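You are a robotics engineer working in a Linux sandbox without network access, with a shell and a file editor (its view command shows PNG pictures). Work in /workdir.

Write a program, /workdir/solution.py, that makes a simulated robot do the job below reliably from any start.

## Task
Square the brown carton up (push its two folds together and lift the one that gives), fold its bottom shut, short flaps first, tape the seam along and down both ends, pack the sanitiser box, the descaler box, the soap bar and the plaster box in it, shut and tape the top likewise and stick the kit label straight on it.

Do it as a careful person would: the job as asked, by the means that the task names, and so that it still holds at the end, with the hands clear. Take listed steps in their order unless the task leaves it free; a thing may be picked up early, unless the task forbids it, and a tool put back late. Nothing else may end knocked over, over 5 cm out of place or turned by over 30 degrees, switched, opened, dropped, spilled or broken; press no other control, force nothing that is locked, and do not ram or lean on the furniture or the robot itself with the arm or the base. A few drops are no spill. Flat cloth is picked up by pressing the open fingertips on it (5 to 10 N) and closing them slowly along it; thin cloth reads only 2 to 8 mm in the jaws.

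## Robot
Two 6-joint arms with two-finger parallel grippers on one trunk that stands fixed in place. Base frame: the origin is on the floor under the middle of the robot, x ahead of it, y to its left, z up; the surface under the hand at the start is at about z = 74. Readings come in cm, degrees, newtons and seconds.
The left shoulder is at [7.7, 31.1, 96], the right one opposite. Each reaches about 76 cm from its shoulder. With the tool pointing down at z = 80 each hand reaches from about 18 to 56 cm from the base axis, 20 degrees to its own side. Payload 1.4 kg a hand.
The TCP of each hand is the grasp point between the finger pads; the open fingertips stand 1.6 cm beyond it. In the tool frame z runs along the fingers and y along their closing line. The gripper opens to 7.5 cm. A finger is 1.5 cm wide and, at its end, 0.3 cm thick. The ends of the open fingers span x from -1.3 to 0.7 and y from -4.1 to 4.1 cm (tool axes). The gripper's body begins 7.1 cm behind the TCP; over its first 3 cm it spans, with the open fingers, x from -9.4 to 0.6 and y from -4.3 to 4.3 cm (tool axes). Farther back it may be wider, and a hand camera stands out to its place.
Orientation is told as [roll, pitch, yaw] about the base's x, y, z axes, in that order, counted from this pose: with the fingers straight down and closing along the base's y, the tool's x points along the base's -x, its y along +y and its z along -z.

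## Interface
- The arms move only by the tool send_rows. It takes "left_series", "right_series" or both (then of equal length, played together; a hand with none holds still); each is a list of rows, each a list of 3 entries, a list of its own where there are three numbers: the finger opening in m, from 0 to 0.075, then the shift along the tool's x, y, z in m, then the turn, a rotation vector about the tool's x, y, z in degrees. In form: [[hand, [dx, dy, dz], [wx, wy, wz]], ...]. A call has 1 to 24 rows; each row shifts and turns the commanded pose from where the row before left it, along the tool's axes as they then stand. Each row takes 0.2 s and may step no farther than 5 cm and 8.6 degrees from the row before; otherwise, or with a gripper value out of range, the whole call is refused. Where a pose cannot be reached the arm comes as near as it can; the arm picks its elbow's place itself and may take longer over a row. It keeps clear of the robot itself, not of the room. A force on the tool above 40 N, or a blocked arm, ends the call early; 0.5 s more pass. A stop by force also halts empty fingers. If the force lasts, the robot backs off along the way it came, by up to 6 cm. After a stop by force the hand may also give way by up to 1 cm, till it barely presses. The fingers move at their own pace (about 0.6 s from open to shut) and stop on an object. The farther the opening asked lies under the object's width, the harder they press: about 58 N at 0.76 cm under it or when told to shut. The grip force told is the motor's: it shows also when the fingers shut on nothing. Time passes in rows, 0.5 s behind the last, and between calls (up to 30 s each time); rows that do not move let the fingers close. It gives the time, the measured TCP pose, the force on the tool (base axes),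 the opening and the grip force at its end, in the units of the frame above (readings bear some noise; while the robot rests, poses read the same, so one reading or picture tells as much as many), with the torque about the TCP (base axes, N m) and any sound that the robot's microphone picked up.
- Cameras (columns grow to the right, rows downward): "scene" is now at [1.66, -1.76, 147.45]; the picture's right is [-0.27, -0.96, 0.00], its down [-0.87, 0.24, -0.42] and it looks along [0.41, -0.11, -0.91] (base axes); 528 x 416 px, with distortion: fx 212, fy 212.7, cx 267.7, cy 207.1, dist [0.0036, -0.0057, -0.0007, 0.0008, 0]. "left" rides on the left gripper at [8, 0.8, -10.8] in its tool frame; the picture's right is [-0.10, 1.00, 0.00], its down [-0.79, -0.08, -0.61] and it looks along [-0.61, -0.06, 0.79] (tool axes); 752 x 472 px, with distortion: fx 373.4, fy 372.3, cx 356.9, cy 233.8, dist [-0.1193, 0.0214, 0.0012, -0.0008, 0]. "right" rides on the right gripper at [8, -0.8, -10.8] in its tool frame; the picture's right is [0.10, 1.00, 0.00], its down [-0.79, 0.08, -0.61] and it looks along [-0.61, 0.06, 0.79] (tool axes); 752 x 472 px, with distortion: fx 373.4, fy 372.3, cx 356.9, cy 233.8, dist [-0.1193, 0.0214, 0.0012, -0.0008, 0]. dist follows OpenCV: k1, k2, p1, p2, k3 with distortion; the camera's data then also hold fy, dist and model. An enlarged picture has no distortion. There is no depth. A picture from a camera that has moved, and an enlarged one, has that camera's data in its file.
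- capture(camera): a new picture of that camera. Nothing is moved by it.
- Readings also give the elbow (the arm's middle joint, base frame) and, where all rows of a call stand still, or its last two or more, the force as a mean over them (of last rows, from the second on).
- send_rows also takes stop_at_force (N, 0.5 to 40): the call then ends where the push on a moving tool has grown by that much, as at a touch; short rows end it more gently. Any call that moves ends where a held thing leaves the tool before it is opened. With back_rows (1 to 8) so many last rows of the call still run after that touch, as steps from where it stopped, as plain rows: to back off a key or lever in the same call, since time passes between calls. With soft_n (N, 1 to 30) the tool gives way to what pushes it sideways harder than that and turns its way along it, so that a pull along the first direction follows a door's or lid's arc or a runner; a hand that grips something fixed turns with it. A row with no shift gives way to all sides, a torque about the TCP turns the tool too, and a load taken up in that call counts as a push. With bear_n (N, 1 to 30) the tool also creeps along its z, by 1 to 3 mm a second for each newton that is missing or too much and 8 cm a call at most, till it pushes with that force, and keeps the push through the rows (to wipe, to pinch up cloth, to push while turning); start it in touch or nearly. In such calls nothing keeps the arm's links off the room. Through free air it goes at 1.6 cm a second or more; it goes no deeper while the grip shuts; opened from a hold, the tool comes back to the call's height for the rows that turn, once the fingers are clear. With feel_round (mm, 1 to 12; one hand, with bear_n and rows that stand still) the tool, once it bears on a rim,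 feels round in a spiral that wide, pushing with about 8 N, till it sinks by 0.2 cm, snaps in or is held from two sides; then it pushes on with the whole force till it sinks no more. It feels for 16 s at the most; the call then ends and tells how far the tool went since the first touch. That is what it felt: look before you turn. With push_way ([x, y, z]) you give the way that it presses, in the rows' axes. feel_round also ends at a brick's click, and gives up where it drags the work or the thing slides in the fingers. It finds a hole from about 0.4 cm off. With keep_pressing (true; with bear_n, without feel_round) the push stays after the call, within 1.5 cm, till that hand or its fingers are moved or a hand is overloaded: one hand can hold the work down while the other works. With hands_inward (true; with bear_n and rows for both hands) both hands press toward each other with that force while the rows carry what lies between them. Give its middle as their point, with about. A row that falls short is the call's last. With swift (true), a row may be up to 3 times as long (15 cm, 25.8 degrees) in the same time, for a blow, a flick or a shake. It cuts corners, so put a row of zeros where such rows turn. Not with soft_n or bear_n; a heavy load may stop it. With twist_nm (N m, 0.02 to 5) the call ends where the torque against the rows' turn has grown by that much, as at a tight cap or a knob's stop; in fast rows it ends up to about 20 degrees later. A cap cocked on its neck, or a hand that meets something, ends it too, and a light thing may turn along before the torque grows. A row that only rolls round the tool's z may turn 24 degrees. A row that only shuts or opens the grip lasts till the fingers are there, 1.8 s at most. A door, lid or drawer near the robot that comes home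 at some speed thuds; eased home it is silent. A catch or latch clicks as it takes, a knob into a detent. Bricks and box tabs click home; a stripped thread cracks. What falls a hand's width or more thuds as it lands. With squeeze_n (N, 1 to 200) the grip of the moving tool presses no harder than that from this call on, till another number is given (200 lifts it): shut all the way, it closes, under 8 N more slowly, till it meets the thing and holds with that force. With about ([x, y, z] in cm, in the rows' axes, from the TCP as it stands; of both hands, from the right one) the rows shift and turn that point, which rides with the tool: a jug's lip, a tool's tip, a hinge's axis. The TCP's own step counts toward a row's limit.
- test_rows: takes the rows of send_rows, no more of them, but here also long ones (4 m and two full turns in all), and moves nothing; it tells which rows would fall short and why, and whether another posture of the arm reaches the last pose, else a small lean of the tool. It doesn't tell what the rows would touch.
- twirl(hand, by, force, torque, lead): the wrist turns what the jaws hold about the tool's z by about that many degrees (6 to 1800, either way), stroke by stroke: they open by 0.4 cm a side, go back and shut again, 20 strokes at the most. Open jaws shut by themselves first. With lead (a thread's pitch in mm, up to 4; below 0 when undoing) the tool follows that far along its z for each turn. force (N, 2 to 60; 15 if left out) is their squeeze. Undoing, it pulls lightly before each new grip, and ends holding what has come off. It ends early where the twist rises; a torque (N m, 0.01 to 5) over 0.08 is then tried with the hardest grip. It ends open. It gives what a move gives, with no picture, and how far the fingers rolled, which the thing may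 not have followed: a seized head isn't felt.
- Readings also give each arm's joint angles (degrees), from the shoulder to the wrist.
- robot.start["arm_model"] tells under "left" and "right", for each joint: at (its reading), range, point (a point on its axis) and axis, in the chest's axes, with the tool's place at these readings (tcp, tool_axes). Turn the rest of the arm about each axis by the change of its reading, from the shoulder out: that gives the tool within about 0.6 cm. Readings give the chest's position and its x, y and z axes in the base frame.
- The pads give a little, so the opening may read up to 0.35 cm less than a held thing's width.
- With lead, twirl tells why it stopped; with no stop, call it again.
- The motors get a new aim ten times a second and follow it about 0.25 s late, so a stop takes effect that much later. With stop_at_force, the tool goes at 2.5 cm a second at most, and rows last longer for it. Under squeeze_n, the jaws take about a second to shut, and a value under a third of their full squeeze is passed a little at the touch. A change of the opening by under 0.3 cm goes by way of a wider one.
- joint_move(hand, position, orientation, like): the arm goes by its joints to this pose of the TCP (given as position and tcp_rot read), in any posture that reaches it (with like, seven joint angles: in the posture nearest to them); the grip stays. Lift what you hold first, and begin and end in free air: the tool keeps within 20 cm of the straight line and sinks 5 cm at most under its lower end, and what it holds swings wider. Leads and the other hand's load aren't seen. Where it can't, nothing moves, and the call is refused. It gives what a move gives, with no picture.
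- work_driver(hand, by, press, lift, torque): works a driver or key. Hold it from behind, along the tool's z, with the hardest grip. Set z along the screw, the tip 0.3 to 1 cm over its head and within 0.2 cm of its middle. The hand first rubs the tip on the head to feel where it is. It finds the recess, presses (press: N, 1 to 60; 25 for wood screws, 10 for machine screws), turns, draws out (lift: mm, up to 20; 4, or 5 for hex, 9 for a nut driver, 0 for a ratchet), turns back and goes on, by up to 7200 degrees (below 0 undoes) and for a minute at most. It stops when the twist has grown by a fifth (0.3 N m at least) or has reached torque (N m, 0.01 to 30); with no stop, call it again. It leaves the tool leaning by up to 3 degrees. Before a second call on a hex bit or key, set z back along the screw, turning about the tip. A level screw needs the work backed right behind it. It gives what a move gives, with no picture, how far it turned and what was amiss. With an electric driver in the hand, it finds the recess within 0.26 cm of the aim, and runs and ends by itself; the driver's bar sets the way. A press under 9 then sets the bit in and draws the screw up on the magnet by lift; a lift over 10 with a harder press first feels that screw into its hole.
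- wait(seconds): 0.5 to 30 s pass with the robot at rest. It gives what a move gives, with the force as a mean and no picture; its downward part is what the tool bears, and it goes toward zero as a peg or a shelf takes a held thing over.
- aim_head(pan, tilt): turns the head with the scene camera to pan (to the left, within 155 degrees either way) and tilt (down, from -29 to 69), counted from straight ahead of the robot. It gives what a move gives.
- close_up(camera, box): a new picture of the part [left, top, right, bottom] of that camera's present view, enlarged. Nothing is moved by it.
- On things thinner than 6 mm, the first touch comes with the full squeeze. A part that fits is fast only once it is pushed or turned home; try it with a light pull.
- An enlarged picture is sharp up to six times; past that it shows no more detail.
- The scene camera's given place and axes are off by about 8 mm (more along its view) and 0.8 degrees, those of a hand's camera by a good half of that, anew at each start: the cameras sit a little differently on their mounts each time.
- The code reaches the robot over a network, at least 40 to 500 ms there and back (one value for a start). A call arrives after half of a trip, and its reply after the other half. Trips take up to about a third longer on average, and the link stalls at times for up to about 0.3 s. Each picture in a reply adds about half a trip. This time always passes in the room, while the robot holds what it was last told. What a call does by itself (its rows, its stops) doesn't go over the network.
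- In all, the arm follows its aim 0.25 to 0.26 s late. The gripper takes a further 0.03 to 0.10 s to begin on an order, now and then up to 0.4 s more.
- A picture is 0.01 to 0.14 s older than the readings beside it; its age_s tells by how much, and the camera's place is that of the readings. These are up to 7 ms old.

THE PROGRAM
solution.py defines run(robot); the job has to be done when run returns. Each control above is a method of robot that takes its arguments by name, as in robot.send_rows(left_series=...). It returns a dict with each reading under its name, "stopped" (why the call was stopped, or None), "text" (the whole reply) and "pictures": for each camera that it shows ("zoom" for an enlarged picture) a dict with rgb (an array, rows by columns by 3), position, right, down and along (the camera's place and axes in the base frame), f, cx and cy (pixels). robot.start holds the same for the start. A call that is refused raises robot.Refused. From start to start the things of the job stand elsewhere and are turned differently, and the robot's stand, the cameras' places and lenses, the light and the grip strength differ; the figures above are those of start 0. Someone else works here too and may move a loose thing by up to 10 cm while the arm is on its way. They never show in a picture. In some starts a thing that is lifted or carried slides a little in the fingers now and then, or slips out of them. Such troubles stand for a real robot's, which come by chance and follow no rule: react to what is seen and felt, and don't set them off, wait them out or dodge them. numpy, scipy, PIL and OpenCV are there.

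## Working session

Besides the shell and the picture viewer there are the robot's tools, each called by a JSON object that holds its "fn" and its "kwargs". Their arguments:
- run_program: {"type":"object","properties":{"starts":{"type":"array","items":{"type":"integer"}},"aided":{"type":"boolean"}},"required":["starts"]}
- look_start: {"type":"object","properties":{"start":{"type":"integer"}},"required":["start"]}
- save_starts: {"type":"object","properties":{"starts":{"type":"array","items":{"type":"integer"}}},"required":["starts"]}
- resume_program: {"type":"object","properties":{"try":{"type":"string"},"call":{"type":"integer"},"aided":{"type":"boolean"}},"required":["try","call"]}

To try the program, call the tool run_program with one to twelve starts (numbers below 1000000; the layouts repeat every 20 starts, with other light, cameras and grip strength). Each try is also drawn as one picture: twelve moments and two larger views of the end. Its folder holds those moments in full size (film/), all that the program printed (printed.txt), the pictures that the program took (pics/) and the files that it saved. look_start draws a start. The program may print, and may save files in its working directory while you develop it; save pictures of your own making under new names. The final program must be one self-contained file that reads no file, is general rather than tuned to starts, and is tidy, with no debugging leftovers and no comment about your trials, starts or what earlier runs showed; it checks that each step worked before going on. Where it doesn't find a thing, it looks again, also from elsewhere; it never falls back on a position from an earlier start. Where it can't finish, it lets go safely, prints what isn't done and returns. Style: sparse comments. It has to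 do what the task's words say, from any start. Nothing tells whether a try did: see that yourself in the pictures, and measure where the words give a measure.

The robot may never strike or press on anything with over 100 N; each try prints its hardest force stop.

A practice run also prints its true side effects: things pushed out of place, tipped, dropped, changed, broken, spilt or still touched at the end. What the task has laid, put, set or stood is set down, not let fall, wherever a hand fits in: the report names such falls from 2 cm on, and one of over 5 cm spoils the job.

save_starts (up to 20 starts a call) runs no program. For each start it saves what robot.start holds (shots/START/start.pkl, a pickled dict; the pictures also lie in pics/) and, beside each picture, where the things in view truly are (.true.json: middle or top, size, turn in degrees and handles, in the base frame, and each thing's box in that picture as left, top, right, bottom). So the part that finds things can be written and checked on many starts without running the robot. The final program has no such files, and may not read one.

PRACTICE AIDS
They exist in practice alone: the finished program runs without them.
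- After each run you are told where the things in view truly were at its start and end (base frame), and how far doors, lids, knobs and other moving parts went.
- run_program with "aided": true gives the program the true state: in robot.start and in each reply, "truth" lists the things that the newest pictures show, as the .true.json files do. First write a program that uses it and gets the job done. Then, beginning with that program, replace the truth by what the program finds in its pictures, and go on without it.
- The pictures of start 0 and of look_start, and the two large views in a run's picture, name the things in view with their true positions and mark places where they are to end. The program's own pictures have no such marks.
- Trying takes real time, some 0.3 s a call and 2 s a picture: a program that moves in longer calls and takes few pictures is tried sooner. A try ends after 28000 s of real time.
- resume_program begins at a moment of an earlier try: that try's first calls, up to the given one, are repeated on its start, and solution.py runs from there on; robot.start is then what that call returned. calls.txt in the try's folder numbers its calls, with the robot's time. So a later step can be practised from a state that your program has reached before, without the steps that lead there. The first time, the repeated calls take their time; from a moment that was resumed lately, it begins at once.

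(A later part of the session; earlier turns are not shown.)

```bash
cd /workdir; cat src/d_sight.py src/e_things.py
```

```text
# ---------------------------------------------------------------- pictures

# hue, its spread, least and most saturation, and a chroma that is enough under a highlight
CARD, TAPE, SLATE = (31, 13, 0.24, 0.58, 9), (29, 13, 0.58, 2, 9), (220, 40, 0.075, 0.5, 9)
RED, GREEN = (0, 14, 0.45, 2, 0.13), (140, 30, 0.33, 2, 0.1)
BLUE, ORANGE = (222, 22, 0.45, 2, 0.12), (24, 11, 0.56, 2, 0.36)
GREY = 0.42


def step(x, width):
    return np.clip(0.5 + x / width, 0, 1)


def cuboid(centre, R, half):
    return centre + np.array([(i, j, k) for i in (-1, 1) for j in (-1, 1) for k in (-1, 1)]) * half @ R.T


def climb(score, start, steps, rounds=2):
    """The nearby values with the highest score."""
    best = np.array(start, float)
    for k in range(rounds):
        simplex = best + np.vstack([0 * best, np.diag(steps) * (-0.5) ** k])
        best = optimize.minimize(lambda x: -score(x), best, method='Nelder-Mead',
                                 options={'initial_simplex': simplex, 'maxfev': 45 * len(best), 'xatol': 0.03,
                                          'fatol': np.inf}).x
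    return best


def white_of(rgb):
    """The colour that grey has in a picture of a mostly grey room."""
    pixels = np.asarray(rgb, float).reshape(-1, 3)
    pixels = pixels[(pixels.min(axis=1) > 40) & (pixels.max(axis=1) < 245)]
    light = pixels.mean(axis=1, keepdims=True)
    return np.median(pixels / light, axis=0) * np.median(light) / GREY


class View:
    """A picture, with its colour cast taken out and its camera's pose corrected for the mount."""

    def __init__(self, picture, mount=np.zeros(6), white=255.0):
        self.picture = picture
        self.rgb = cv2.GaussianBlur((np.asarray(picture['rgb']) / white).astype(np.float32), (0, 0), 0.7)
        self.hue, self.saturation, self.value = cv2.split(cv2.cvtColor(self.rgb, cv2.COLOR_RGB2HSV))
        self.light = np.log(self.rgb.mean(axis=2) + 0.03)
        self.clear = np.ones_like(self.light)
        self.size = vec(*self.light.shape[::-1])
        self.f, self.centre = picture['f'], vec(picture['cx'], picture['cy'])
        self.remount(mount)

    def remount(self, mount):
        axes = frame(vec(*self.picture['along']), vec(*self.picture['right']))
        self.eye, self.R = self.picture['position'] + axes @ mount[:3], axes @ rot(mount[3:])
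        return self

    def project(self, points):
        local = (np.asarray(points, float) - self.eye) @ self.R
        return self.centre + self.f * local[..., :2] / np.maximum(local[..., 2:], 1)

    def scale(self, point):
        """Pixels for each cm at this point."""
        return self.f / max(1, (point - self.eye) @ self.R[:, 2])

    def lift(self, pixels, z):
        """The points at this height that are seen at these pixels."""
        rays = ((np.asarray(pixels, float) - self.centre) / self.f) @ self.R[:, :2].T + self.R[:, 2]
        return self.eye + rays * (z - self.eye[2]) / rays[..., 2:]

    def box(self, points):
        """The part of the picture round these points, in the picture's own shape."""
        pixels = self.project(points)
        low, high = pixels.min(axis=0), pixels.max(axis=0)
        half = min(0.5, ((high - low) / self.size).max() / 2) * self.size
        middle = np.clip((low + high) / 2, half, self.size - half)
        return np.r_[middle - half, middle + half].round().astype(int).tolist()

    def tint(self, colour):
        hue, spread, least, most, chroma = colour
        strong = np.maximum(step(self.saturation - least, 0.08), step(self.saturation * self.value - chroma, 0.04))
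        return (step(spread - abs(wrap(self.hue - hue)), 6) * strong * step(most - self.saturation, 0.08)
                * step(self.value - 0.07, 0.04)).astype(np.float32)

    def sample(self, image, points):
        pixels = self.project(points)
        return ndimage.map_coordinates(image, [pixels[..., 1], pixels[..., 0]], order=1)

    def cover(self, solids):
        """The pixels that these convex solids, each given by its corners, take up."""
        canvas = np.zeros(self.light.shape, np.uint8)
        for corners in solids:
            hull = cv2.convexHull(np.clip(16 * self.project(corners), -1e6, 1e6).round().astype(np.int32))
            cv2.fillConvexPoly(canvas, hull, 1, shift=4)
        return canvas

    def hide(self, solids=(), balls=()):
        canvas = self.cover(solids)
        for ball in balls:
            cv2.circle(canvas, self.project(ball[:3]).astype(int).tolist(), int(ball[3] * self.scale(ball[:3])), 1, -1)
        self.clear[canvas > 0] = 0

    def total(self, image, solids):
        canvas = self.cover(solids)
        return cv2.mean(image, canvas)[0] * cv2.countNonZero(canvas)

    def share(self, mask, solids):
        """How much of what can be seen of these solids lies in the mask."""
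        return self.total(mask * self.clear, solids) / max(1, self.total(self.clear, solids))

    def blobs(self, mask, z, join=0.5, thin=0.3):
        """The patches of a mask, largest first, each as its area in cm2 and its pixels."""
        scale = self.scale(self.lift(self.size / 2, z))
        mask = (mask * self.clear > 0.5).astype(np.uint8)
        for operation, width in (cv2.MORPH_CLOSE, join), (cv2.MORPH_OPEN, thin):
            kernel = cv2.getStructuringElement(cv2.MORPH_ELLIPSE, (int(width * scale) | 1,) * 2)
            mask = cv2.morphologyEx(mask, operation, kernel)
        _, labels, stats, centres = cv2.connectedComponentsWithStats(mask)
        return [(stats[k, 4] / self.scale(self.lift(centres[k], z)) ** 2, np.argwhere(labels == k)[:, ::-1])
                for k in 1 + np.argsort(-stats[1:, 4])[:8]]

    def patch(self, pixels):
        """The mask of the hull of these pixels."""
        canvas = np.zeros_like(self.light)
        return cv2.fillConvexPoly(canvas, cv2.convexHull(pixels.astype(np.int32)), 1)

    def centred(self, solids_of, pose, pixels, z):
        """The pose (x, y, ...) shifted so that its solids lie over these pixels."""
        target = self.lift(pixels.mean(axis=0), z)
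        pose = np.r_[target[:2], pose[2:]]
        moments = cv2.moments(self.cover(solids_of(pose)))
        if moments['m00']:
            pose[:2] += (target - self.lift(vec(moments['m10'], moments['m01']) / moments['m00'], z))[:2]
        return pose

    def edges(self):
        """A function that tells how clear an edge runs through points along given ways, from 0 to 1."""
        scale = self.scale(self.lift(self.size / 2, TABLE + 8))
        smooth = cv2.GaussianBlur(self.light, (0, 0), 0.08 * scale)
        gy, gx = (scale * g for g in np.gradient(smooth))
        tensor = [cv2.GaussianBlur(g, (0, 0), 0.16 * scale) for g in (gx * gx, gx * gy, gy * gy)]
        tensor = np.dstack(tensor + [self.clear])

        def strength(points, ways):
            pixels = self.project(points)
            along = self.project(points + ways) - pixels
            length = np.linalg.norm(along, axis=1) + 1e-6
            c, s = along.T / length
            xx, xy, yy, clear = cv2.remap(tensor, pixels[None].astype(np.float32), None, cv2.INTER_LINEAR)[0].T
            across = np.sqrt(np.maximum(0, (xx - yy) * (s * s - c * c) - 4 * xy * s * c))
            return across / (across + 0.25), clear * length / scale
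        return strength


# ---------------------------------------------------------------- the carton

NEAR, PORT, FAR, STARBOARD = range(4)
LYING, INVERTED, UPRIGHT, FACING, AVERTED = 'lying', 'inverted', 'upright', 'facing', 'averted'
ON_END = {FACING: -90, AVERTED: 90}
LONG, SHORT, FLAP = 10.17, 7.17, 7.15


class Carton(Place):
    """The carton about its middle: u along its long walls, corner the angle between two walls, and the
    flaps' angles (0 straight, 90 shut) at the end that is up or, when it lies, to the right of u."""

    def __init__(self, stance, values):
        super().__init__(values[:2], values[2])
        self.stance, self.values = stance, np.array(values, float)
        self.corner, self.flaps = values[3], self.values[4:]
        self.axes = self.R @ Rx(90 * (stance == LYING)) @ Ry(ON_END.get(stance, 0))
        height = {LYING: 0.3 + SHORT * sin(self.corner), INVERTED: 12.2, UPRIGHT: 5.25}.get(stance, LONG + 0.2)
        self.middle = self.o + height * Z
        self.rim = height + 5.05
        self.top = self.rim + 0.25

    def changed(self, place=None, corner=None, flaps=(), stance=None):
        values = self.values.copy()
        if place:
            values[:3] = *place.o[:2], place.yaw
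        if corner:
            values[3] = corner
        for side, angle in dict(flaps).items():
            values[4 + side] = angle
        return Carton(stance or self.stance, values)

    def panels(self):
        """Four walls and their flaps, each as a corner and its two sides."""
        s, t = LONG * X, SHORT * vec(cos(self.corner), sin(self.corner), 0)
        corners = [-s - t, t - s, s + t, s - t, -s - t]
        panels = []
        for side, angle in enumerate(self.flaps):
            first, run = corners[side], corners[side + 1] - corners[side]
            way, rim = unit(run), 4.7 + 0.35 * (side % 2)
            inward = vec(way[1], -way[0], 0)
            panels += [(first - 5.05 * Z, run, (5.05 + rim) * Z),
                       (first + 0.35 * way + rim * Z, run - 0.7 * way, FLAP * (inward * sin(angle) + Z * cos(angle)))]
            if self.stance in (LYING, INVERTED):
                panels.append((first + 0.35 * way - 5.05 * Z, run - 0.7 * way, (5.05 - rim - FLAP) * Z))
        panels = np.array(panels) @ self.axes.T
        panels[:, 0] += self.middle
        return panels

    def solids(self, panels=None):
        panels = self.panels() if panels is None else panels
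        normals = np.cross(panels[:, 1], panels[:, 2])
        normals *= 0.18 / np.linalg.norm(normals, axis=1, keepdims=True)
        faces = np.array([(1, 0, 0), (1, 1, 0), (1, 0, 1), (1, 1, 1)]) @ panels
        return np.concatenate([faces + normals[:, None], faces - normals[:, None]], axis=1)

    def blocks(self):
        return [Block(first + (a + b) / 2, frame(np.cross(a, b), a), vec(norm(a) / 2, norm(b) / 2, 0.2))
                for first, a, b in self.panels()]

    def seam(self, end):
        """The middle line of a strip over the upper (1) or lower (-1) end: its near tail, its length and its far
        tail, each as points and the way that they face."""
        tail, along = np.linspace(0.8, 3.2, 4)[:, None], np.linspace(-9, 9, 19)[:, None]
        near, far = ((side * 10.35 * X + end * (5.25 - tail) * Z, side * X) for side in (-1, 1))
        return [(self.middle + points @ self.axes.T, self.axes @ normal)
                for points, normal in (near, (along * X + end * 5.25 * Z, end * Z), far)]

    def lines(self, eye, panels):
        """Points on the panels' edges that show from the eye, each with its piece of the edge."""
        t = (np.arange(7) + 0.5) / 7
        mix = np.array([(1, a, b) for a, b in zip(np.r_[t, 0 * t, 0 * t + 1], np.r_[0 * t + 1, t, t])])
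        points = (mix @ panels).reshape(-1, 3)
        ways = panels[:, [1] * 7 + [2] * 14].reshape(-1, 3) / 7
        rays = (eye - points) / np.linalg.norm(eye - points, axis=1, keepdims=True)
        dual = np.linalg.inv(np.stack([panels[:, 1], panels[:, 2], np.cross(panels[:, 1], panels[:, 2])], axis=1))
        start, slope = (points - panels[:, :1]) @ dual, rays @ dual
        reach = -start[..., 2] / (slope[..., 2] + 1e-12)
        hit = start[..., :2] + reach[..., None] * slope[..., :2]
        shown = ~((reach > 0.45) & (abs(hit - 0.5) < 0.5).all(axis=2)).any(axis=0)
        return points[shown], ways[shown]


class CartonFit:
    """Fits the carton's outline and edges to one picture."""

    STEPS = vec(0.7, 0.7, 3, 3, 8, 8, 8, 8)

    def __init__(self, view):
        self.view = view
        self.card, self.tape = view.tint(CARD), view.tint(TAPE)
        self.evidence = (2 * self.card + self.tape - 1) * view.clear
        self.strength = view.edges()

    def score(self, carton):
        panels = carton.panels()
        strength, length = self.strength(*carton.lines(self.view.eye, panels))
        outline = self.view.total(self.evidence, carton.solids(panels)) / self.view.scale(carton.middle) ** 2
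        return outline + 0.8 * (strength - 0.3) @ length

    def polish(self, carton, free, rounds=2):
        def made(x):
            values = carton.values.copy()
            values[free] = x
            return Carton(carton.stance, values)
        return made(climb(lambda x: self.score(made(x)), carton.values[free], self.STEPS[free], rounds))

    def search(self, guess, yaws):
        """The guess at each of these yaws, laid over the largest patch of card."""
        z = guess.middle[2]
        return [Carton(guess.stance, self.view.centred(lambda pose: Carton(guess.stance, pose).solids(),
                                                       np.r_[0, 0, yaw, guess.values[3:]], pixels, z))
                for _, pixels in self.view.blobs(self.card, z, 3.5)[:1] for yaw in yaws]

    def fit(self, guess, flaps=(), corners=(), yaws=()):
        """The best fit; flaps tells for each flap that may have moved the range of its angle."""
        flaps = dict(flaps)
        guesses = [guess.changed(corner=corner) for corner in corners] or [guess]
        guesses += [found for one in guesses for found in self.search(one, yaws)]
        best = max((self.polish(one, [0, 1, 2], 1) for one in sorted(guesses, key=self.score)[-3:]), key=self.score)
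        for _ in range(2):
            free = [0, 1, 2] + [3] * int(best.corner > 10)
            for side, (low, high) in flaps.items():
                cut = self.cut_edge(best) if side == NEAR else None
                if cut is None:
                    angles = np.arange(max(low, 55) if side == NEAR else low, high + 1, 2.5)
                    free += [4 + side] * (side != NEAR)
                best = max((best.changed(flaps={side: angle}) for angle in (angles if cut is None else [cut])),
                           key=self.score)
            best = self.polish(best, free)
        return best

    def cut_edge(self, carton):
        """The near flap's angle by the flutes in its cut edge, which show unless it is bent well inward."""
        flap, angles = Flap(carton, NEAR), np.arange(-100, 45)
        lines = np.array([flap.point(angle, FLAP) for angle in angles])[:, None] + np.outer(np.arange(-5.5, 5.5, 0.09), flap.along)
        light = self.view.sample(self.view.light, lines)
        ripple = np.median(abs(light[:, 3:] - light[:, :-3]), axis=1) * self.view.sample(self.card, lines).mean(axis=1)
        return angles[ripple.argmax()] if ripple.max() > 0.13 else None

    def taped(self, carton, points):
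        """At which points of its middle line the carton is of a deeper colour, or shinier, than to both sides."""
        view = self.view
        depth = np.log((view.rgb[..., 0] + 0.02) / (view.rgb[..., 2] + 0.02))

        def excess(image):
            left, *middle, right = (view.sample(image, points + b * carton.v) for b in (-5, -1, 1, 5))
            return np.array(middle) - (left + right) / 2
        return (excess(depth) + np.maximum(0, excess(view.light)) > 0.12).all(axis=0)

    def tape_score(self, carton):
        """How far the strip on the bottom shows where this stance has it."""
        return sum((2 * self.taped(carton, points) - 1).sum()
                   for points, normal in carton.seam(1 if carton.stance == INVERTED else -1)
                   if normal @ (self.view.eye - points[0]) > 0)

    def match(self, carton):
        """How much of the fitted outline is card, and how much of the card round it is in that outline."""
        brown, solids = np.maximum(self.card, self.tape), carton.solids()
        inside = self.view.total(self.card * self.view.clear, solids)
        around = self.view.total(self.card * self.view.clear, [carton.middle + 1.25 * (s - carton.middle) for s in solids]
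                                 + list(solids))
        return min(self.view.share(brown, solids), inside / max(1, around))


# ---------------------------------------------------------------- the other things

GOODS = {'sanitiser box': (GREEN, vec(8.2, 4.6, 3.6)), 'descaler box': (RED, vec(7.8, 4.4, 3.0)),
         'soap bar': (ORANGE, vec(7.5, 4.6, 2.6)), 'plaster box': (BLUE, vec(7.0, 4.2, 2.8))}
CIRCLE = np.array([(cos(a), sin(a), 0) for a in range(0, 360, 15)])
GUN_HANDLE = cuboid(vec(0.1, 0, 0), np.eye(3), vec(6.2, 1.1, 1.5))
GUN_ROLL = np.vstack([vec(12.7, 2.6, w) + 5.4 * CIRCLE for w in (-2.4, 2.4)])
GUN_ROLLER = vec(23.3, -3.2, 0)
GUN_WEB = np.linspace((20, -3.9, 0), (23.6, -4.5, 0), 12)
GUN_HEIGHT = 2.9
LABEL = np.array([(a, b, 0) for a in (-4.5, 4.5) for b in (-3, 3)], float)
LABEL_HEIGHT = 7.5
BOARD = 0.8


class Good(Place):
    """One of the goods, lying with its length along u at some height over the table."""

    def __init__(self, name, origin, yaw, floor):
        super().__init__(origin, yaw)
        self.name, self.floor, self.size = name, floor, GOODS[name][1]
        self.middle = self(0, 0, floor + self.size[2] / 2)
        self.shape = Block(self.middle, self.R, self.size / 2)


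def fit_outline(view, mask, solids_of, starts, core_of=None):
    """The x, y and yaw at which solids best hold a mask and their core is best filled by it."""
    inside, outside = mask * view.clear, (1 - mask) * view.clear

    def score(pose):
        return view.total(inside, solids_of(pose)) - view.total(outside, (core_of or solids_of)(pose))
    return climb(score, max(starts, key=score), (0.5, 0.5, 4), 3)


def find_flat(view):
    """The flat carton; the slots between its flaps tell which way round it lies."""
    fit = CartonFit(view)
    carton = fit.fit(Carton(LYING, (0, 0, 0, 3.5, 0, 0, 0, 0)), yaws=range(0, 180, 10))

    def slots(one):
        lines = np.array([[one(a, side * b, 1.1) for side in (-1, 1) for b in range(6, 12)]
                          for a in np.arange(-3.8, -1.9, 0.1)])
        return view.sample(view.light, lines).mean(axis=1).min()
    carton = fit.polish(min(carton, carton.changed(Place(carton.o, wrap(carton.yaw + 180))), key=slots), [0, 1, 2])
    return carton if fit.match(carton) > 0.85 else None


def find_gun(view):
    """The place of the gun's handle, with u toward its roller."""
    z, red, tape = TABLE + GUN_HEIGHT, view.tint(RED), view.tint(TAPE)

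    def solids(pose):
        return [vec(*pose[:2], z) + part @ Rz(pose[2]).T for part in (GUN_HANDLE, GUN_ROLL)]
    for area, pixels in view.blobs(tape, z, 1.5)[:3]:
        if area > 30:
            roll = view.lift(np.argwhere(view.patch(pixels)).mean(axis=0)[::-1], z)
            starts = [np.r_[(roll - Rz(yaw) @ GUN_ROLL.mean(axis=0))[:2], yaw] for yaw in range(0, 360, 5)]
            pose = fit_outline(view, np.maximum(red, tape), solids, starts)
            handle = solids(pose)[:1]
            if (view.share(np.maximum(red, tape), solids(pose)) > 0.8 and view.share(red, handle) > 0.6
                    and view.total(red, handle) > 12 * view.scale(roll) ** 2):
                return Place(pose, wrap(pose[2]))
    return None


def find_good(view, name, floor):
    colour, size = GOODS[name]
    z = TABLE + floor + size[2]

    def box(pose):
        return [cuboid(*Good(name, pose, pose[2], floor).shape)]

    def lid(pose):
        return [box(pose)[0][1::2]]
    best = (0.8, None)
    for area, pixels in view.blobs(view.tint(colour), z, 2.6):
        mask = view.patch(pixels) * view.clear
        if 8 < area < 70 and (mask * (view.saturation < 0.2) * (view.value > GREY)).sum() > 0.06 * mask.sum():
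            starts = [view.centred(box, vec(0, 0, yaw), np.argwhere(mask)[:, ::-1], z) for yaw in range(0, 180, 15)]
            pose = fit_outline(view, mask, box, starts, lid)
            match = min(view.share(mask, lid(pose)), view.total(mask, box(pose)) / mask.sum())
            best = max(best, (match, Good(name, pose, pose[2], floor)), key=lambda pair: pair[0])
    return best[1]


def find_label(view):
    """The place of the label, with u from its free end into its slate blue feeder, against which three edges show."""
    z, slate = TABLE + LABEL_HEIGHT, view.tint(SLATE) * (view.value < 0.45)
    sides = [([(a, 3 * side, 0) for a in np.linspace(-1.5, 4, 12)], side * Y) for side in (-1, 1)]
    sides.append(([(4.5, b, 0) for b in np.linspace(-2.5, 2.5, 12)], X))

    def across(image, pose, offset):
        points = np.array([np.array(points) + offset * out for points, out in sides])
        return view.sample(image, vec(*pose[:2], z) + points @ Rz(pose[2]).T)

    def contrast(pose, width=0.2):
        return (across(view.light, pose, -width) - across(view.light, pose, width)).mean()
    for area, pixels in view.blobs(slate, z, 0.8, 0.8):
        paper = np.argwhere(view.patch(pixels) * (view.value > 0.55))[:, ::-1]
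        if 30 < area < 260 and len(paper):
            middle = view.lift(paper.mean(axis=0), z)
            starts = [np.r_[(middle - back * Rz(yaw) @ X)[:2], yaw] for yaw in range(-180, 180, 10) for back in (0, 1, 2)]
            pose = climb(contrast, max(starts, key=lambda pose: contrast(pose, 0.8)), (0.4, 0.4, 4), 3)
            if across(slate, pose, 0.8).mean(axis=1).min() > 0.5 and across(view.value, pose, -0.4).mean(axis=1).min() > 0.55:
                return Place(pose, wrap(pose[2]))
    return None


def find_step(view, places, half):
    """Of these places, the one along whose v the table's plane most clearly turns brighter toward u."""
    across = np.linspace(-half, half, 40)[:, None]

    def contrast(place):
        near, far = (place(a, 0) + across * place.v for a in (-0.7, 0.7))
        seen = view.sample(view.clear, near) * view.sample(view.clear, far)
        return np.mean(seen * np.clip(view.sample(view.light, far) - view.sample(view.light, near), -0.2, 0.2))
    best = max(places, key=contrast)
    return best if contrast(best) > 0.06 else None


def find_edge(view, carton):
    """The table's front edge; the robot's own stand hides one that is very near."""
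    places = [Place((x, carton.o[1]), yaw) for x in np.arange(20, carton.o[0] - 7, 0.5) for yaw in range(-6, 7, 2)]
    return (places and find_step(view, places, 30)) or Place((19, 0), 0)


def find_wall(view, gun):
    """The foot of the wall to the right of the gun; where none shows, one is taken to be near."""
    places = [Place((60, y), yaw) for y in gun.o[1] - np.arange(14, 45, 0.5) for yaw in range(-96, -83, 2)]
    return find_step(view, places, 14) or Place((60, gun.o[1] - 25), -90)


def find_leaflet(view):
    """The middle of the foot of the leaflet that stands on the table, found by its drawings of cartons."""
    drawings = [view.lift(pixels, TABLE) for area, pixels in view.blobs(view.tint((27, 14, 0.3, 2, 9)), TABLE, 1, 1.2)
                if 12 < area < 130]
    if len(drawings) < 2:
        return None
    lowest = sorted(drawings, key=lambda points: points[:, 0].min())[:2]
    x, y = lowest[0][:, 0].min(), 0.93 * np.mean([points[:, 1].mean() for points in lowest])
    places = [Place((x - back, y), yaw) for back in np.arange(-3, 9, 0.5) for yaw in range(-30, 31, 2)]
    return find_step(view, places, 16) or Place((x - 4, y), 0)


FINGERTIP = np.array([(x, y * thick, z) for z, thick, back in ((1.3, 0.3, -0.5), (-1.4, 0.65, -3.0))
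                      for x in (0.6, back) for y in (-1, 1)])


def find_fingertip(view, p, R, within):
    """The pixel at which the TCP of a shut hand shows, or None; both edges of its dark grey tip must stand out."""
    scale, apex = view.scale(p), view.project(p + 1.3 * R[:, 2])
    finger = view.cover([p + FINGERTIP @ R.T])
    rim = np.ones((int(0.6 * scale) | 1,) * 2, np.uint8)
    offsets = np.dstack(np.indices(finger.shape)[::-1]) - apex
    near = np.linalg.norm(offsets, axis=2) < 2 * scale
    outside, inside = (cv2.dilate(finger, rim) - finger) * near, (finger - cv2.erode(finger, rim)) * near
    left, top, width, height = cv2.boundingRect(outside)
    way = offsets[inside > 0].mean(axis=0)
    side = offsets @ vec(-way[1], way[0]) > 0
    tone = np.minimum(view.light, np.log(0.55)) + np.clip(2 * view.saturation - 0.3, 0, 0.5)
    score = 1.0
    for half in side, ~side:
        kernel = sum(sign * (part * half) / (part * half).sum() for sign, part in ((1.0, outside), (-1.0, inside)))
        contrast = cv2.matchTemplate(tone.astype(np.float32),
                                     kernel[top:top + height, left:left + width].astype(np.float32), cv2.TM_CCORR)
        score = score * np.sqrt(np.maximum(contrast, 0))
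    rows, columns = np.indices(score.shape)
    score[np.hypot(rows - top, columns - left) > within * scale] = 0
    _, best, _, at = cv2.minMaxLoc(score)
    return view.project(p + 0.15 * R[:, 2]) + at - (left, top) if best > 0.2 else None
```

```bash
cd /workdir; cat src/f_watch.py; cat dev/dbg.py dev/hook.py
```

```text
# ---------------------------------------------------------------- looking

class Watcher(Mover):
    """The robot with its cameras and what it has last seen."""

    PARK = {name: Way(vec(26, 47 * side, 102), Rz(30 * side) @ Ry(-15) @ DOWN) for name, side in ((LEFT, 1), (RIGHT, -1))}
    PLATE = cuboid(vec(0, 0, 86), np.eye(3), vec(16.5, 31, 3.5))
    HAND_EYE, HAND_GAZE = vec(8, 0, -10.8), frame(vec(-0.61, 0, 0.79), X)
    REGIONS = [(vec(46, -14, TABLE), vec(28, 56, 0)), (vec(42, 16, TABLE), vec(24, 32, 4)),
               (vec(50, -52, TABLE), vec(26, 40, 0))]
    POSTURES = [(-20, 35, 100, 60, 45, 95), (0, 0, 100, 65, 70, 5), (25, -5, 100, 65, 70, -20), (55, 40, 60, 30, 55, 45),
                (45, 55, 70, 5, 55, 50), (55, 45, 80, 10, 50, -15), (50, -5, 155, -30, 70, -95), (15, 35, 80, 50, 55, -30),
                (-5, 30, 85, 70, 70, -70)]
    MOUNT_SPREAD, ZERO_SPREAD = vec(0.6, 0.6, 0.9, 0.7, 0.7, 0.7), vec(0.5, 0.45, 0.45, 1.8, 1.8, 1.8)

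    def __init__(self, robot):
        super().__init__(robot)
        self.mount, self.white, self.whole = np.zeros(6), 255.0, None
        self.carton = self.gun = self.label = self.edge = None
        self.goods, self.board = {}, []
        self.match = 1.0

    def park(self, *names):
        for name in names or HANDS:
            if norm(self.hands[name].goal.p - self.PARK[name].p) > 0.5:
                self.travel(name, self.PARK[name], step=4)
            self.align(name)

    def look(self, centre, half):
        """An enlarged picture from the head, with the robot itself blanked out."""
        box = self.whole.box(cuboid(centre, np.eye(3), half * np.ones(3)))
        view = View(self.call('close_up', camera='scene', box=box)['pictures']['zoom'], self.mount, self.white)
        view.hide([self.PLATE])
        for name, hand in self.hands.items():
            shoulder, elbow = hand.arm.chain(hand.q)[0][:2]
            view.hide(balls=self.balls(name, hand.q, hand.opening) + vec(0, 0, 0, 1.1))
            view.hide(balls=np.c_[np.linspace(shoulder, elbow, 6), np.full(6, 5.5)])
        return view

    def glance(self, name, target):
        """A picture from a hand's camera, taken from above a point."""
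        eye = vec(np.clip(target[0] - 6, 28, 42), target[1], TABLE + 34)
        axes = [frame(target - eye, X) @ Rz(roll) @ self.HAND_GAZE.T for roll in range(0, 360, 30)]
        ways = [Way(eye - R @ self.HAND_EYE, R, grip=7.5) for R in axes]
        self.travel(name, self.choose(name, ways, lambda way: [way]), hold=2)
        height, width = self.robot.start['pictures'][name]['rgb'].shape[:2]
        picture = self.call('close_up', camera=name, box=[0, 0, width, height])['pictures']['zoom']
        self.park(name)
        return View(picture, white=white_of(picture['rgb']))

    def sweep(self):
        """Pictures of the whole table, first from the head and then from the hands."""
        self.park()
        for region in self.REGIONS:
            yield self.look(*region)
        for name, x, y in (LEFT, 30, 5), (LEFT, 50, 10), (LEFT, 36, 32), (RIGHT, 42, -20), (RIGHT, 42, -52):
            yield self.glance(name, vec(x, y, TABLE))

    def seek(self, what, find, half, last=None, views=()):
        """Finds a thing where it last was or else anywhere on the table, and then looks at it closely."""
        found = find(self.look(last.o + 3 * Z, half)) if last else None
        if found and norm(found.o - last.o) < 3:
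            return found
        for view in itertools.chain(views, self.sweep()):
            found = find(view)
            if found:
                return find(self.look(found.o + 3 * Z, half)) or found
        raise Trouble(f'the {what} was not found')

    def calibrate(self):
        """Corrects the head camera's pose and the joints' zeros until the fingertips show where the arms have them."""
        seen, errors = [], np.zeros(18)
        spread = np.r_[self.MOUNT_SPREAD, self.ZERO_SPREAD, self.ZERO_SPREAD]

        def arms(values):
            return {LEFT: Arm(LEFT, values[6:12]), RIGHT: Arm(RIGHT, values[12:])}

        def misses(values):
            true = arms(values)
            found = [(view.remount(values[:6]).project(true[name].pose(q + true[name].offsets)[0]) - pixel) / scale
                     for view, pixel, scale, name, q in seen]
            return np.r_[np.ravel(found) / 0.25, 0.5 * values / spread]
        self.things['unseen'] = [Block(vec(50, 0, TABLE), np.eye(3), vec(50, 100, 8))]
        for name, hand in self.hands.items():
            for q in self.POSTURES:
                self.travel(name, Way(*hand.arm.pose(vec(*q)), grip=0), step=4, hold=2)
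                view, arm = self.look(hand.fingertip, vec(6, 6, 0)), arms(errors)[name]
                pixel = find_fingertip(view, *arm.pose(hand.q + arm.offsets), 3.5)
                if pixel is not None:
                    seen.append((view, pixel, view.scale(hand.p), name, hand.q))
                    errors = optimize.least_squares(misses, np.zeros(18), loss='soft_l1').x
                    self.mount = errors[:6]
            self.park(name)
        del self.things['unseen']
        fit = optimize.least_squares(misses, errors, loss='cauchy')
        if (np.hypot(*fit.fun[:-18].reshape(-1, 2).T) < 2).sum() < 10:
            raise Trouble('the fingertips were not found in the pictures')
        self.mount = fit.x[:6]
        self.left.arm, self.right.arm = arms(fit.x).values()

    def survey(self):
        self.move(**{name: hand.swing(self.PARK[name]) for name, hand in self.hands.items()})
        self.park()
        self.call('aim_head', pan=-12, tilt=60)
        picture = self.call('capture', camera='scene')['pictures']['scene']
        self.white = white_of(picture['rgb'])
        self.whole = View(picture)
        if not self.left.arm.offsets.any():
            self.calibrate()
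        self.whole.remount(self.mount)
        table, left, right = (self.look(*region) for region in self.REGIONS)
        self.see_flat([table])
        self.see_gun([right, table])
        self.see_label([left, table])
        self.board = [self.see_good(name, BOARD, [left, table]) for name in GOODS]
        self.edge = find_edge(table, self.carton)
        self.things['wall'] = [find_wall(right, self.gun).block((0, 30), (-80, 80), (0, 120))]
        table.hide([cuboid(block.centre, block.R, block.half + 1.5) for key in ('carton', 'gun', *GOODS)
                    for block in self.things[key]])
        leaflet = find_leaflet(table)
        if leaflet:
            axes = leaflet.R @ Ry(22)
            self.things['leaflet'] = [Block(leaflet.o + axes @ vec(5, 0, 15), axes, vec(5, 22.5, 16))]

    def keep(self, carton):
        self.carton, self.things['carton'] = carton, carton.blocks()
        return carton

    def see_flat(self, views=()):
        self.match = 0.95
        return self.keep(self.seek('flat carton', find_flat, vec(21, 21, 0), self.carton, views))

    def see_carton(self, *guesses, flaps=(), corners=(), by_tape=False):
        """Fits the carton anew, as whichever of the guesses suits it best."""
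        guesses = guesses or [self.carton]
        for half, turns in (19, (0,)), (32, range(-80, 100, 20)):
            fit = CartonFit(self.look(guesses[0].middle, vec(half, half, 6)))
            carton = max((fit.fit(guess, flaps, corners, guess.yaw + vec(*turns)) for guess in guesses),
                         key=lambda one: fit.score(one) + (by_tape and 10 * fit.tape_score(one)))
            self.match = fit.match(carton)
            if self.match > 0.86:
                return self.keep(carton) if half < 20 else self.refit(carton, flaps)
            self.park()
        raise Trouble('the carton does not look as it should')

    def refit(self, carton, flaps=()):
        return self.keep(CartonFit(self.look(carton.middle, vec(19, 19, 6))).fit(carton, flaps))

    def confirm_carton(self):
        """Just before a touch: the carton must still be where it was seen."""
        fit = CartonFit(self.look(self.carton.middle, vec(21, 21, 6)))
        if fit.match(self.carton) < self.match - 0.07:
            now = fit.fit(self.carton, yaws=[self.carton.yaw])
            if norm(now.o - self.carton.o) > 1.2 or abs(now.yaw - self.carton.yaw) > 6:
                raise Trouble('the carton has been moved')

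    def confirm(self, what, find, place, half):
        """Just before a grasp: a thing that shows must not be elsewhere than it was."""
        now = find(self.look(place.o + 3 * Z, half + vec(8, 8, 0)))
        if now and norm(now.o - place.o) > 1.5:
            raise Trouble(f'the {what} has been moved')

    def keep_gun(self, gun):
        self.gun = gun
        self.things['gun'] = [gun.block((-6.2, 7), (-1.5, 1.5), (-9, 4.6)), gun.block((7, 18.2), (-3, 8), (-9, 5.8)),
                              gun.block((18, 24.6), (-4.6, 1), (-9, 5.4))]
        return gun

    def see_gun(self, views=()):
        return self.keep_gun(self.seek('tape gun', find_gun, vec(20, 20, 0), self.gun, views))

    def see_label(self, views=()):
        self.label = self.seek('label', find_label, vec(12, 12, 5), self.label, views)
        self.things['feeder'] = [self.label.block((-2.2, 9.8), (-6, 6), (-9, LABEL_HEIGHT))]
        return self.label

    def keep_good(self, good):
        self.goods[good.name], self.things[good.name] = good, [good.shape]
        return good

    def see_good(self, name, floor, views=()):
        return self.keep_good(self.seek(name, lambda view: find_good(view, name, floor), vec(9, 9, 0),
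                                        self.goods.get(name), views))


class Worker(Watcher):
    """Tries steps again, with the hands brought clear in between."""

    def __init__(self, robot):
        super().__init__(robot)
        self.rescue, self.attempt = None, 1

    def insist(self, step, *arguments, tries=3):
        for self.attempt in range(1, tries + 1):
            self.left.most_lead = self.right.most_lead = Hand.MOST_LEAD
            try:
                return step(*arguments)
            except Trouble as trouble:
                print(f"{step.__name__.replace('_', ' ')}, try {self.attempt}: {trouble}")
                self.back_off()
        raise Trouble(f"'{step.__name__.replace('_', ' ')}' failed {tries} times")

    def back_off(self):
        """Sets down what is carried, lets go and parks, as far as each of these can be done."""
        rescue, self.rescue = self.rescue, None
        for action, *arguments in ((self.relax,), (rescue or self.relax,), (self.withdraw, LEFT), (self.withdraw, RIGHT),
                                   (self.park, LEFT), (self.park, RIGHT)):
            with contextlib.suppress(Trouble):
                action(*arguments)

    def relax(self):
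        self.move(step=1.5, **{name: Way(hand.p, hand.R, 0 * Z if hand.goal.force[2] < 0 else hand.goal.force * Z)
                               for name, hand in self.hands.items()})

    def withdraw(self, name):
        hand = self.hands[name]
        self.loads[name] = self.loads[name][:0]
        if self.clearance(name, [hand.q], hand.opening, ('arm', 'stand')).min() < 4:
            self.set_grip(name, min(7.5, hand.opening + 1.5))
            self.move(step=1.5, **{name: Way(hand.p - 6 * hand.R[:, 2] + 2 * Z)})

    def go(self, name, ways, **options):
        self.move(**{name: ways}, **options)
# development only: runs src/*.py with logging, step marks and resume
import json, glob, pickle, os, sys, types, copy, time, traceback, numpy as np, cv2
import warnings; warnings.simplefilter("ignore",UserWarning)
np.set_printoptions(precision=1,suppress=True,linewidth=220)
def load(src='/workdir/src'):
    S=types.ModuleType('sol'); sys.modules['sol']=S
    for f in sorted(glob.glob(src+'/*.py')): exec(compile(open(f).read(),f,'exec'),S.__dict__)
    return S
def names(truth): return {t['name'].replace('brown carton','').strip() or 'C':t for t in truth or []}
def carton_error(S,c,T):
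    "mean offset of the true hinges in the carton's place, yaw error, true corner, true flaps by side"
    pan=c.panels(); n=len(pan)//4; H=[pan[n*k+1][0]+pan[n*k+1][1]/2 for k in range(4)]; d=[]; F=[None]*4; dy=[]
    for k,t in T.items():
        if 'flap' not in k: continue
        p=np.array(t['pivot'])
        if (p-c.middle)@c.axes[:,2]<0: continue
        long='front' in k or 'back' in k
        s=min((1,3) if long else (0,2),key=lambda s:S.norm(p-H[s])); d.append(c.R.T@(p-H[s])); F[s]=round(t['now'])
        if long: dy.append(S.wrap(S.bearing(t['axis'])-c.yaw,180))
    lw=T.get('left wall',{}).get('now'); bw=T.get('back wall',{}).get('now'); lw=lw if lw is not None else None if bw is None else 180-bw
    return (np.mean(d,0) if d else np.full(3,np.nan)),(np.mean(dy) if dy else np.nan),lw,F
def true_pose(S,T):
    import dbg_old
    try: c,R=dbg_old.pose(T); return f'C{c} {S.wrap(S.bearing(R[:,0]),180):.0f} up{R[:,1].round(1)}'
    except Exception: return ''
def run(robot,last=99,verbose=(),hook=None):
    S=load(); log=open('log.txt','w'); looks=open('looks.pkl','wb'); G=types.SimpleNamespace(n=0,step='',T={},clock=0,k=0,i=0,settled=[])
    def P(*a): print(*a,file=log,flush=True)
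    S.print=lambda *a:(P('!!',*a),print(*a)); S.P=P; S.G=G
    def wrap(cls,name):
        def deco(f):
            old=getattr(cls,name); new=lambda s,*a,**k:f(old,s,*a,**k); new.__name__=name; setattr(cls,name,new)
        return deco
    @wrap(S.Body,'call')
    def _(old,s,c,**k):
        r=old(s,c,**k); G.n+=1; G.clock=r.get('clock',G.clock)
        if r.get('truth') is not None: G.T=names(r['truth'])
        for l in r.get('text','').split('\n'):
            if l.startswith('heard') or 'short' in l: P('   ',G.n,l[:150])
        return r
    @wrap(S.Body,'play')
    def _(old,s,plans,**o):
        try: return old(s,plans,**o)
        finally:
            if s.reply.get('stopped') and 'stop_at_force' not in o: P('   STOP',G.n,s.reply['stopped'][:90])
            if G.step in verbose or s.reply.get('stopped') and 'stop_at_force' not in o:
                for n,pl in plans.items():
                    h=s.hands[n]; w=pl[-1][0]; c=s.carton.local if s.carton and s.carton.stance!='lying' else (lambda p:p)
                    P('  ',G.n,n[0].upper(),c(w.p),'err',c(h.p)-c(w.p),S.rotvec(h.R@w.R.T).round(),'F',h.force.round(),'o',h.opening,'ld',round(S.norm(h.command[0]-h.told[0]),1),
                      *([' '.join(''.join(w[0] for w in k.split())+'=%.0f'%t['now'] for k,t in G.T.items() if 'now' in t and abs(t['now'])>4),true_pose(S,G.T)] if n==list(plans)[0] and s.carton else []))
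    @wrap(S.Body,'settle')
    def _(old,s,*n,**k):
        e=lambda:[round(10*S.norm(s.hands[m].p-s.hands[m].goal.p)) for m in n]; a=e(); old(s,*n,**k); G.settled+=[f'{m[0]}{x}>{y}' for m,x,y in zip(n,a,e())]
    @wrap(S.Watcher,'look')
    def _(old,s,c,h):
        v=old(s,c,h); p=dict(v.picture); p['rgb']=cv2.imencode('.png',p['rgb'])[1]; G.k+=1
        pickle.dump(dict(k=G.k,n=G.n,i=G.i,step=G.step,by=sys._getframe(2).f_code.co_name,pic=p,mount=s.mount,white=s.white,clear=np.packbits(v.clear>0),T=G.T,carton=s.carton,
                         hands={n:(h.p,h.R,h.opening) for n,h in s.hands.items()}),looks); looks.flush()
        return v
    def tell(s,c,tag):
        d,dy,lw,F=carton_error(S,c,G.T)
        P(f'   {tag}#{G.k} {c.stance[:3]}',c.values.round().astype(int),f'm={s.match:.2f}',*(['err',d,round(dy,1) if dy==dy else '',lw,F] if G.T else []))
    for name,tag in ('see_flat','flat'),('see_carton','see'),('refit','refit'):
        @wrap(S.Watcher,name)
        def _(old,s,*a,tag=tag,**k):
            c=old(s,*a,**k); tell(s,c,tag); return c
    @wrap(S.Watcher,'seek')
    def _(old,s,what,*a,**k):
        f=old(s,what,*a,**k); key={'tape gun':'red tape gun','label':'kit label'}.get(what,what); t=G.T.get(key)
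        if what!='flat carton': P(f'   {what}#{G.k}',f.o[:2],round(f.yaw),*(['err',(np.array(t.get('handles',[t['centre']])[0])-f.o)[:2],round(S.wrap(t['yaw']+90*(what=='label')-f.yaw,180))] if t else []))
        return f
    @wrap(S.Watcher,'calibrate')
    def _(old,s):
        try: old(s)
        finally: P('   cal',s.mount,s.left.arm.offsets,s.right.arm.offsets)
    @wrap(S.Folder,'press')
    def _(old,s,name,flap,*a,**k):
        try: return old(s,name,flap,*a,**k)
        finally: h=s.hands[name]; P('   press',name[0],round(flap.angle(h.fingertip)),'r',round(S.norm(np.cross(h.fingertip-flap.hinge,flap.along)),1),'side',round((h.fingertip-flap.hinge)@flap.along,1),'lean',round(np.degrees(np.arccos(-h.R[2,2]))),'f',round(S.norm(h.goal.force),1),*carton_error(S,s.carton,G.T))
    if hook: hook(S,G,P,wrap)
    job=S.Packer(robot); first=0; r=robot.start; states={}
    if r['clock']>0:
        found=[(f,st) for f in sorted(glob.glob('/workdir/runs/*/states.pkl'),reverse=True)[:40] for key,st in pickle.load(open(f,'rb')).items()
               if abs(key[0]-r['clock'])<20 and (np.allclose(key[1],r['left_position']+r['right_position'],atol=4) if 'left_position' in r else True)]
        f,(first,G.n,d)=min(found,key=lambda x:abs(x[1][2]['clock']-r['clock'])+3*sum(S.norm(h.told[0]-r[n+'_position']) for n,h in x[1][2]['hands'].items())); job.__dict__.update(d); P('resumed',f,first)
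        for h in job.hands.values(): h.adrift=True; h.joints=r[h.name+'_joint angles']
    if callable(last): last=last(first)
    G.first=first
    steps=[s for _,part in S.plan(job) for s in part]
    for G.i,step in list(enumerate(steps))[first:last+1]:
        G.step=step[0].__name__; P('==',G.i,G.step,*step[1:],'call',G.n,'t',round(G.clock)); t0=time.time()
        try: job.insist(*step)
        except S.Trouble as t: P('GAVE UP',t); break
        except Exception: P(traceback.format_exc()); return
        if G.settled: P('   settle',*G.settled); G.settled=[]
        job.call('wait',seconds=.5)
        d={k:v for k,v in job.__dict__.items() if k not in('robot','reply','rescue')}; d['clock']=G.clock
        w=d['whole']=copy.copy(d['whole']); w.__dict__={k:v for k,v in w.__dict__.items() if k in('size','f','centre','eye','R')}
        states[(G.clock,tuple(job.left.p)+tuple(job.right.p))]=pickle.loads(pickle.dumps((G.i+1,G.n,d))); pickle.dump(states,open('states.pkl','wb'))
    P('== end call',G.n,'t',round(G.clock))
    if hasattr(G,'after'): G.after(job)
def read_looks(S,run):
    f=open(glob.glob(f'/workdir/runs/{run}'+('' if run.endswith('/') else '*/')+'looks.pkl')[0],'rb'); out=[]
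    while True:
        try: L=pickle.load(f)
        except EOFError: return out
        out.append(L)
def view_of(S,L):
    p=dict(L['pic']); p['rgb']=cv2.imdecode(p['rgb'],1); v=S.View(p,L['mount'],L['white'])
    v.clear=np.unpackbits(L['clear'])[:v.light.size].reshape(v.light.shape).astype(np.float32); return v
import numpy as np
def hook(S,G,P,wrap):
    def gun(s,grasp,tag):
        t=G.T.get('red tape gun')
        if not t: return P('   gun',tag,'unseen')
        est=grasp.points(s.right,np.array([[0,0,0],[9.4,1.7,0]])); c=s.carton
        d=[c.R.T@(np.array(p)-e) for p,e in zip((t['handles'][0],t['centre']),est)]
        P('   gun',tag,'err handle',d[0],'centre',d[1],'roller b',round(d[0][1]+(d[1][1]-d[0][1])*23.3/9.4,1),t['yaw'],t['tilt'])
    @wrap(S.Taper,'sight_gun')
    def _(old,s):
        g=G.grasp=old(s); gun(s,g,f'#{G.k} droop {S.rotvec(g.R@S.TAPING.R.T)[1]:.1f}'); return g
    @wrap(S.Taper,'seam_taped')
    def _(old,s):
        r=old(s); P(f'   taped#{G.k}',r); return r
    @wrap(S.Body,'move')
    def _(old,s,*a,**k):
        import sys
        old(s,*a,**k)
        if sys._getframe(2).f_code.co_name=='roll' and getattr(S,'ROLL',1):
            import dbg
            c=s.carton; h=s.right; g=G.grasp; goal=h.goal.p+(S.GUN_ROLLER-g.p)@g.R@h.goal.R.T; t=G.T.get('red tape gun'); tb=''
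            if t: a0,a1=c.local(t['handles'][0]),c.local(t['centre']); tb=round(a0[1]+(a1[1]-a0[1])*23.3/9.4,1)
            P('    roll',c.local(goal)[::2]-(0,c.top),'is',c.local(g.points(h,S.GUN_ROLLER))-(0,0,c.top),'b',tb,'F',(h.force@c.R)[::2].round(),'C',dbg.carton_error(S,c,G.T)[0][:2],'L',c.local(s.left.fingertip)[:2],(s.left.force@c.R)[::2].round())
```

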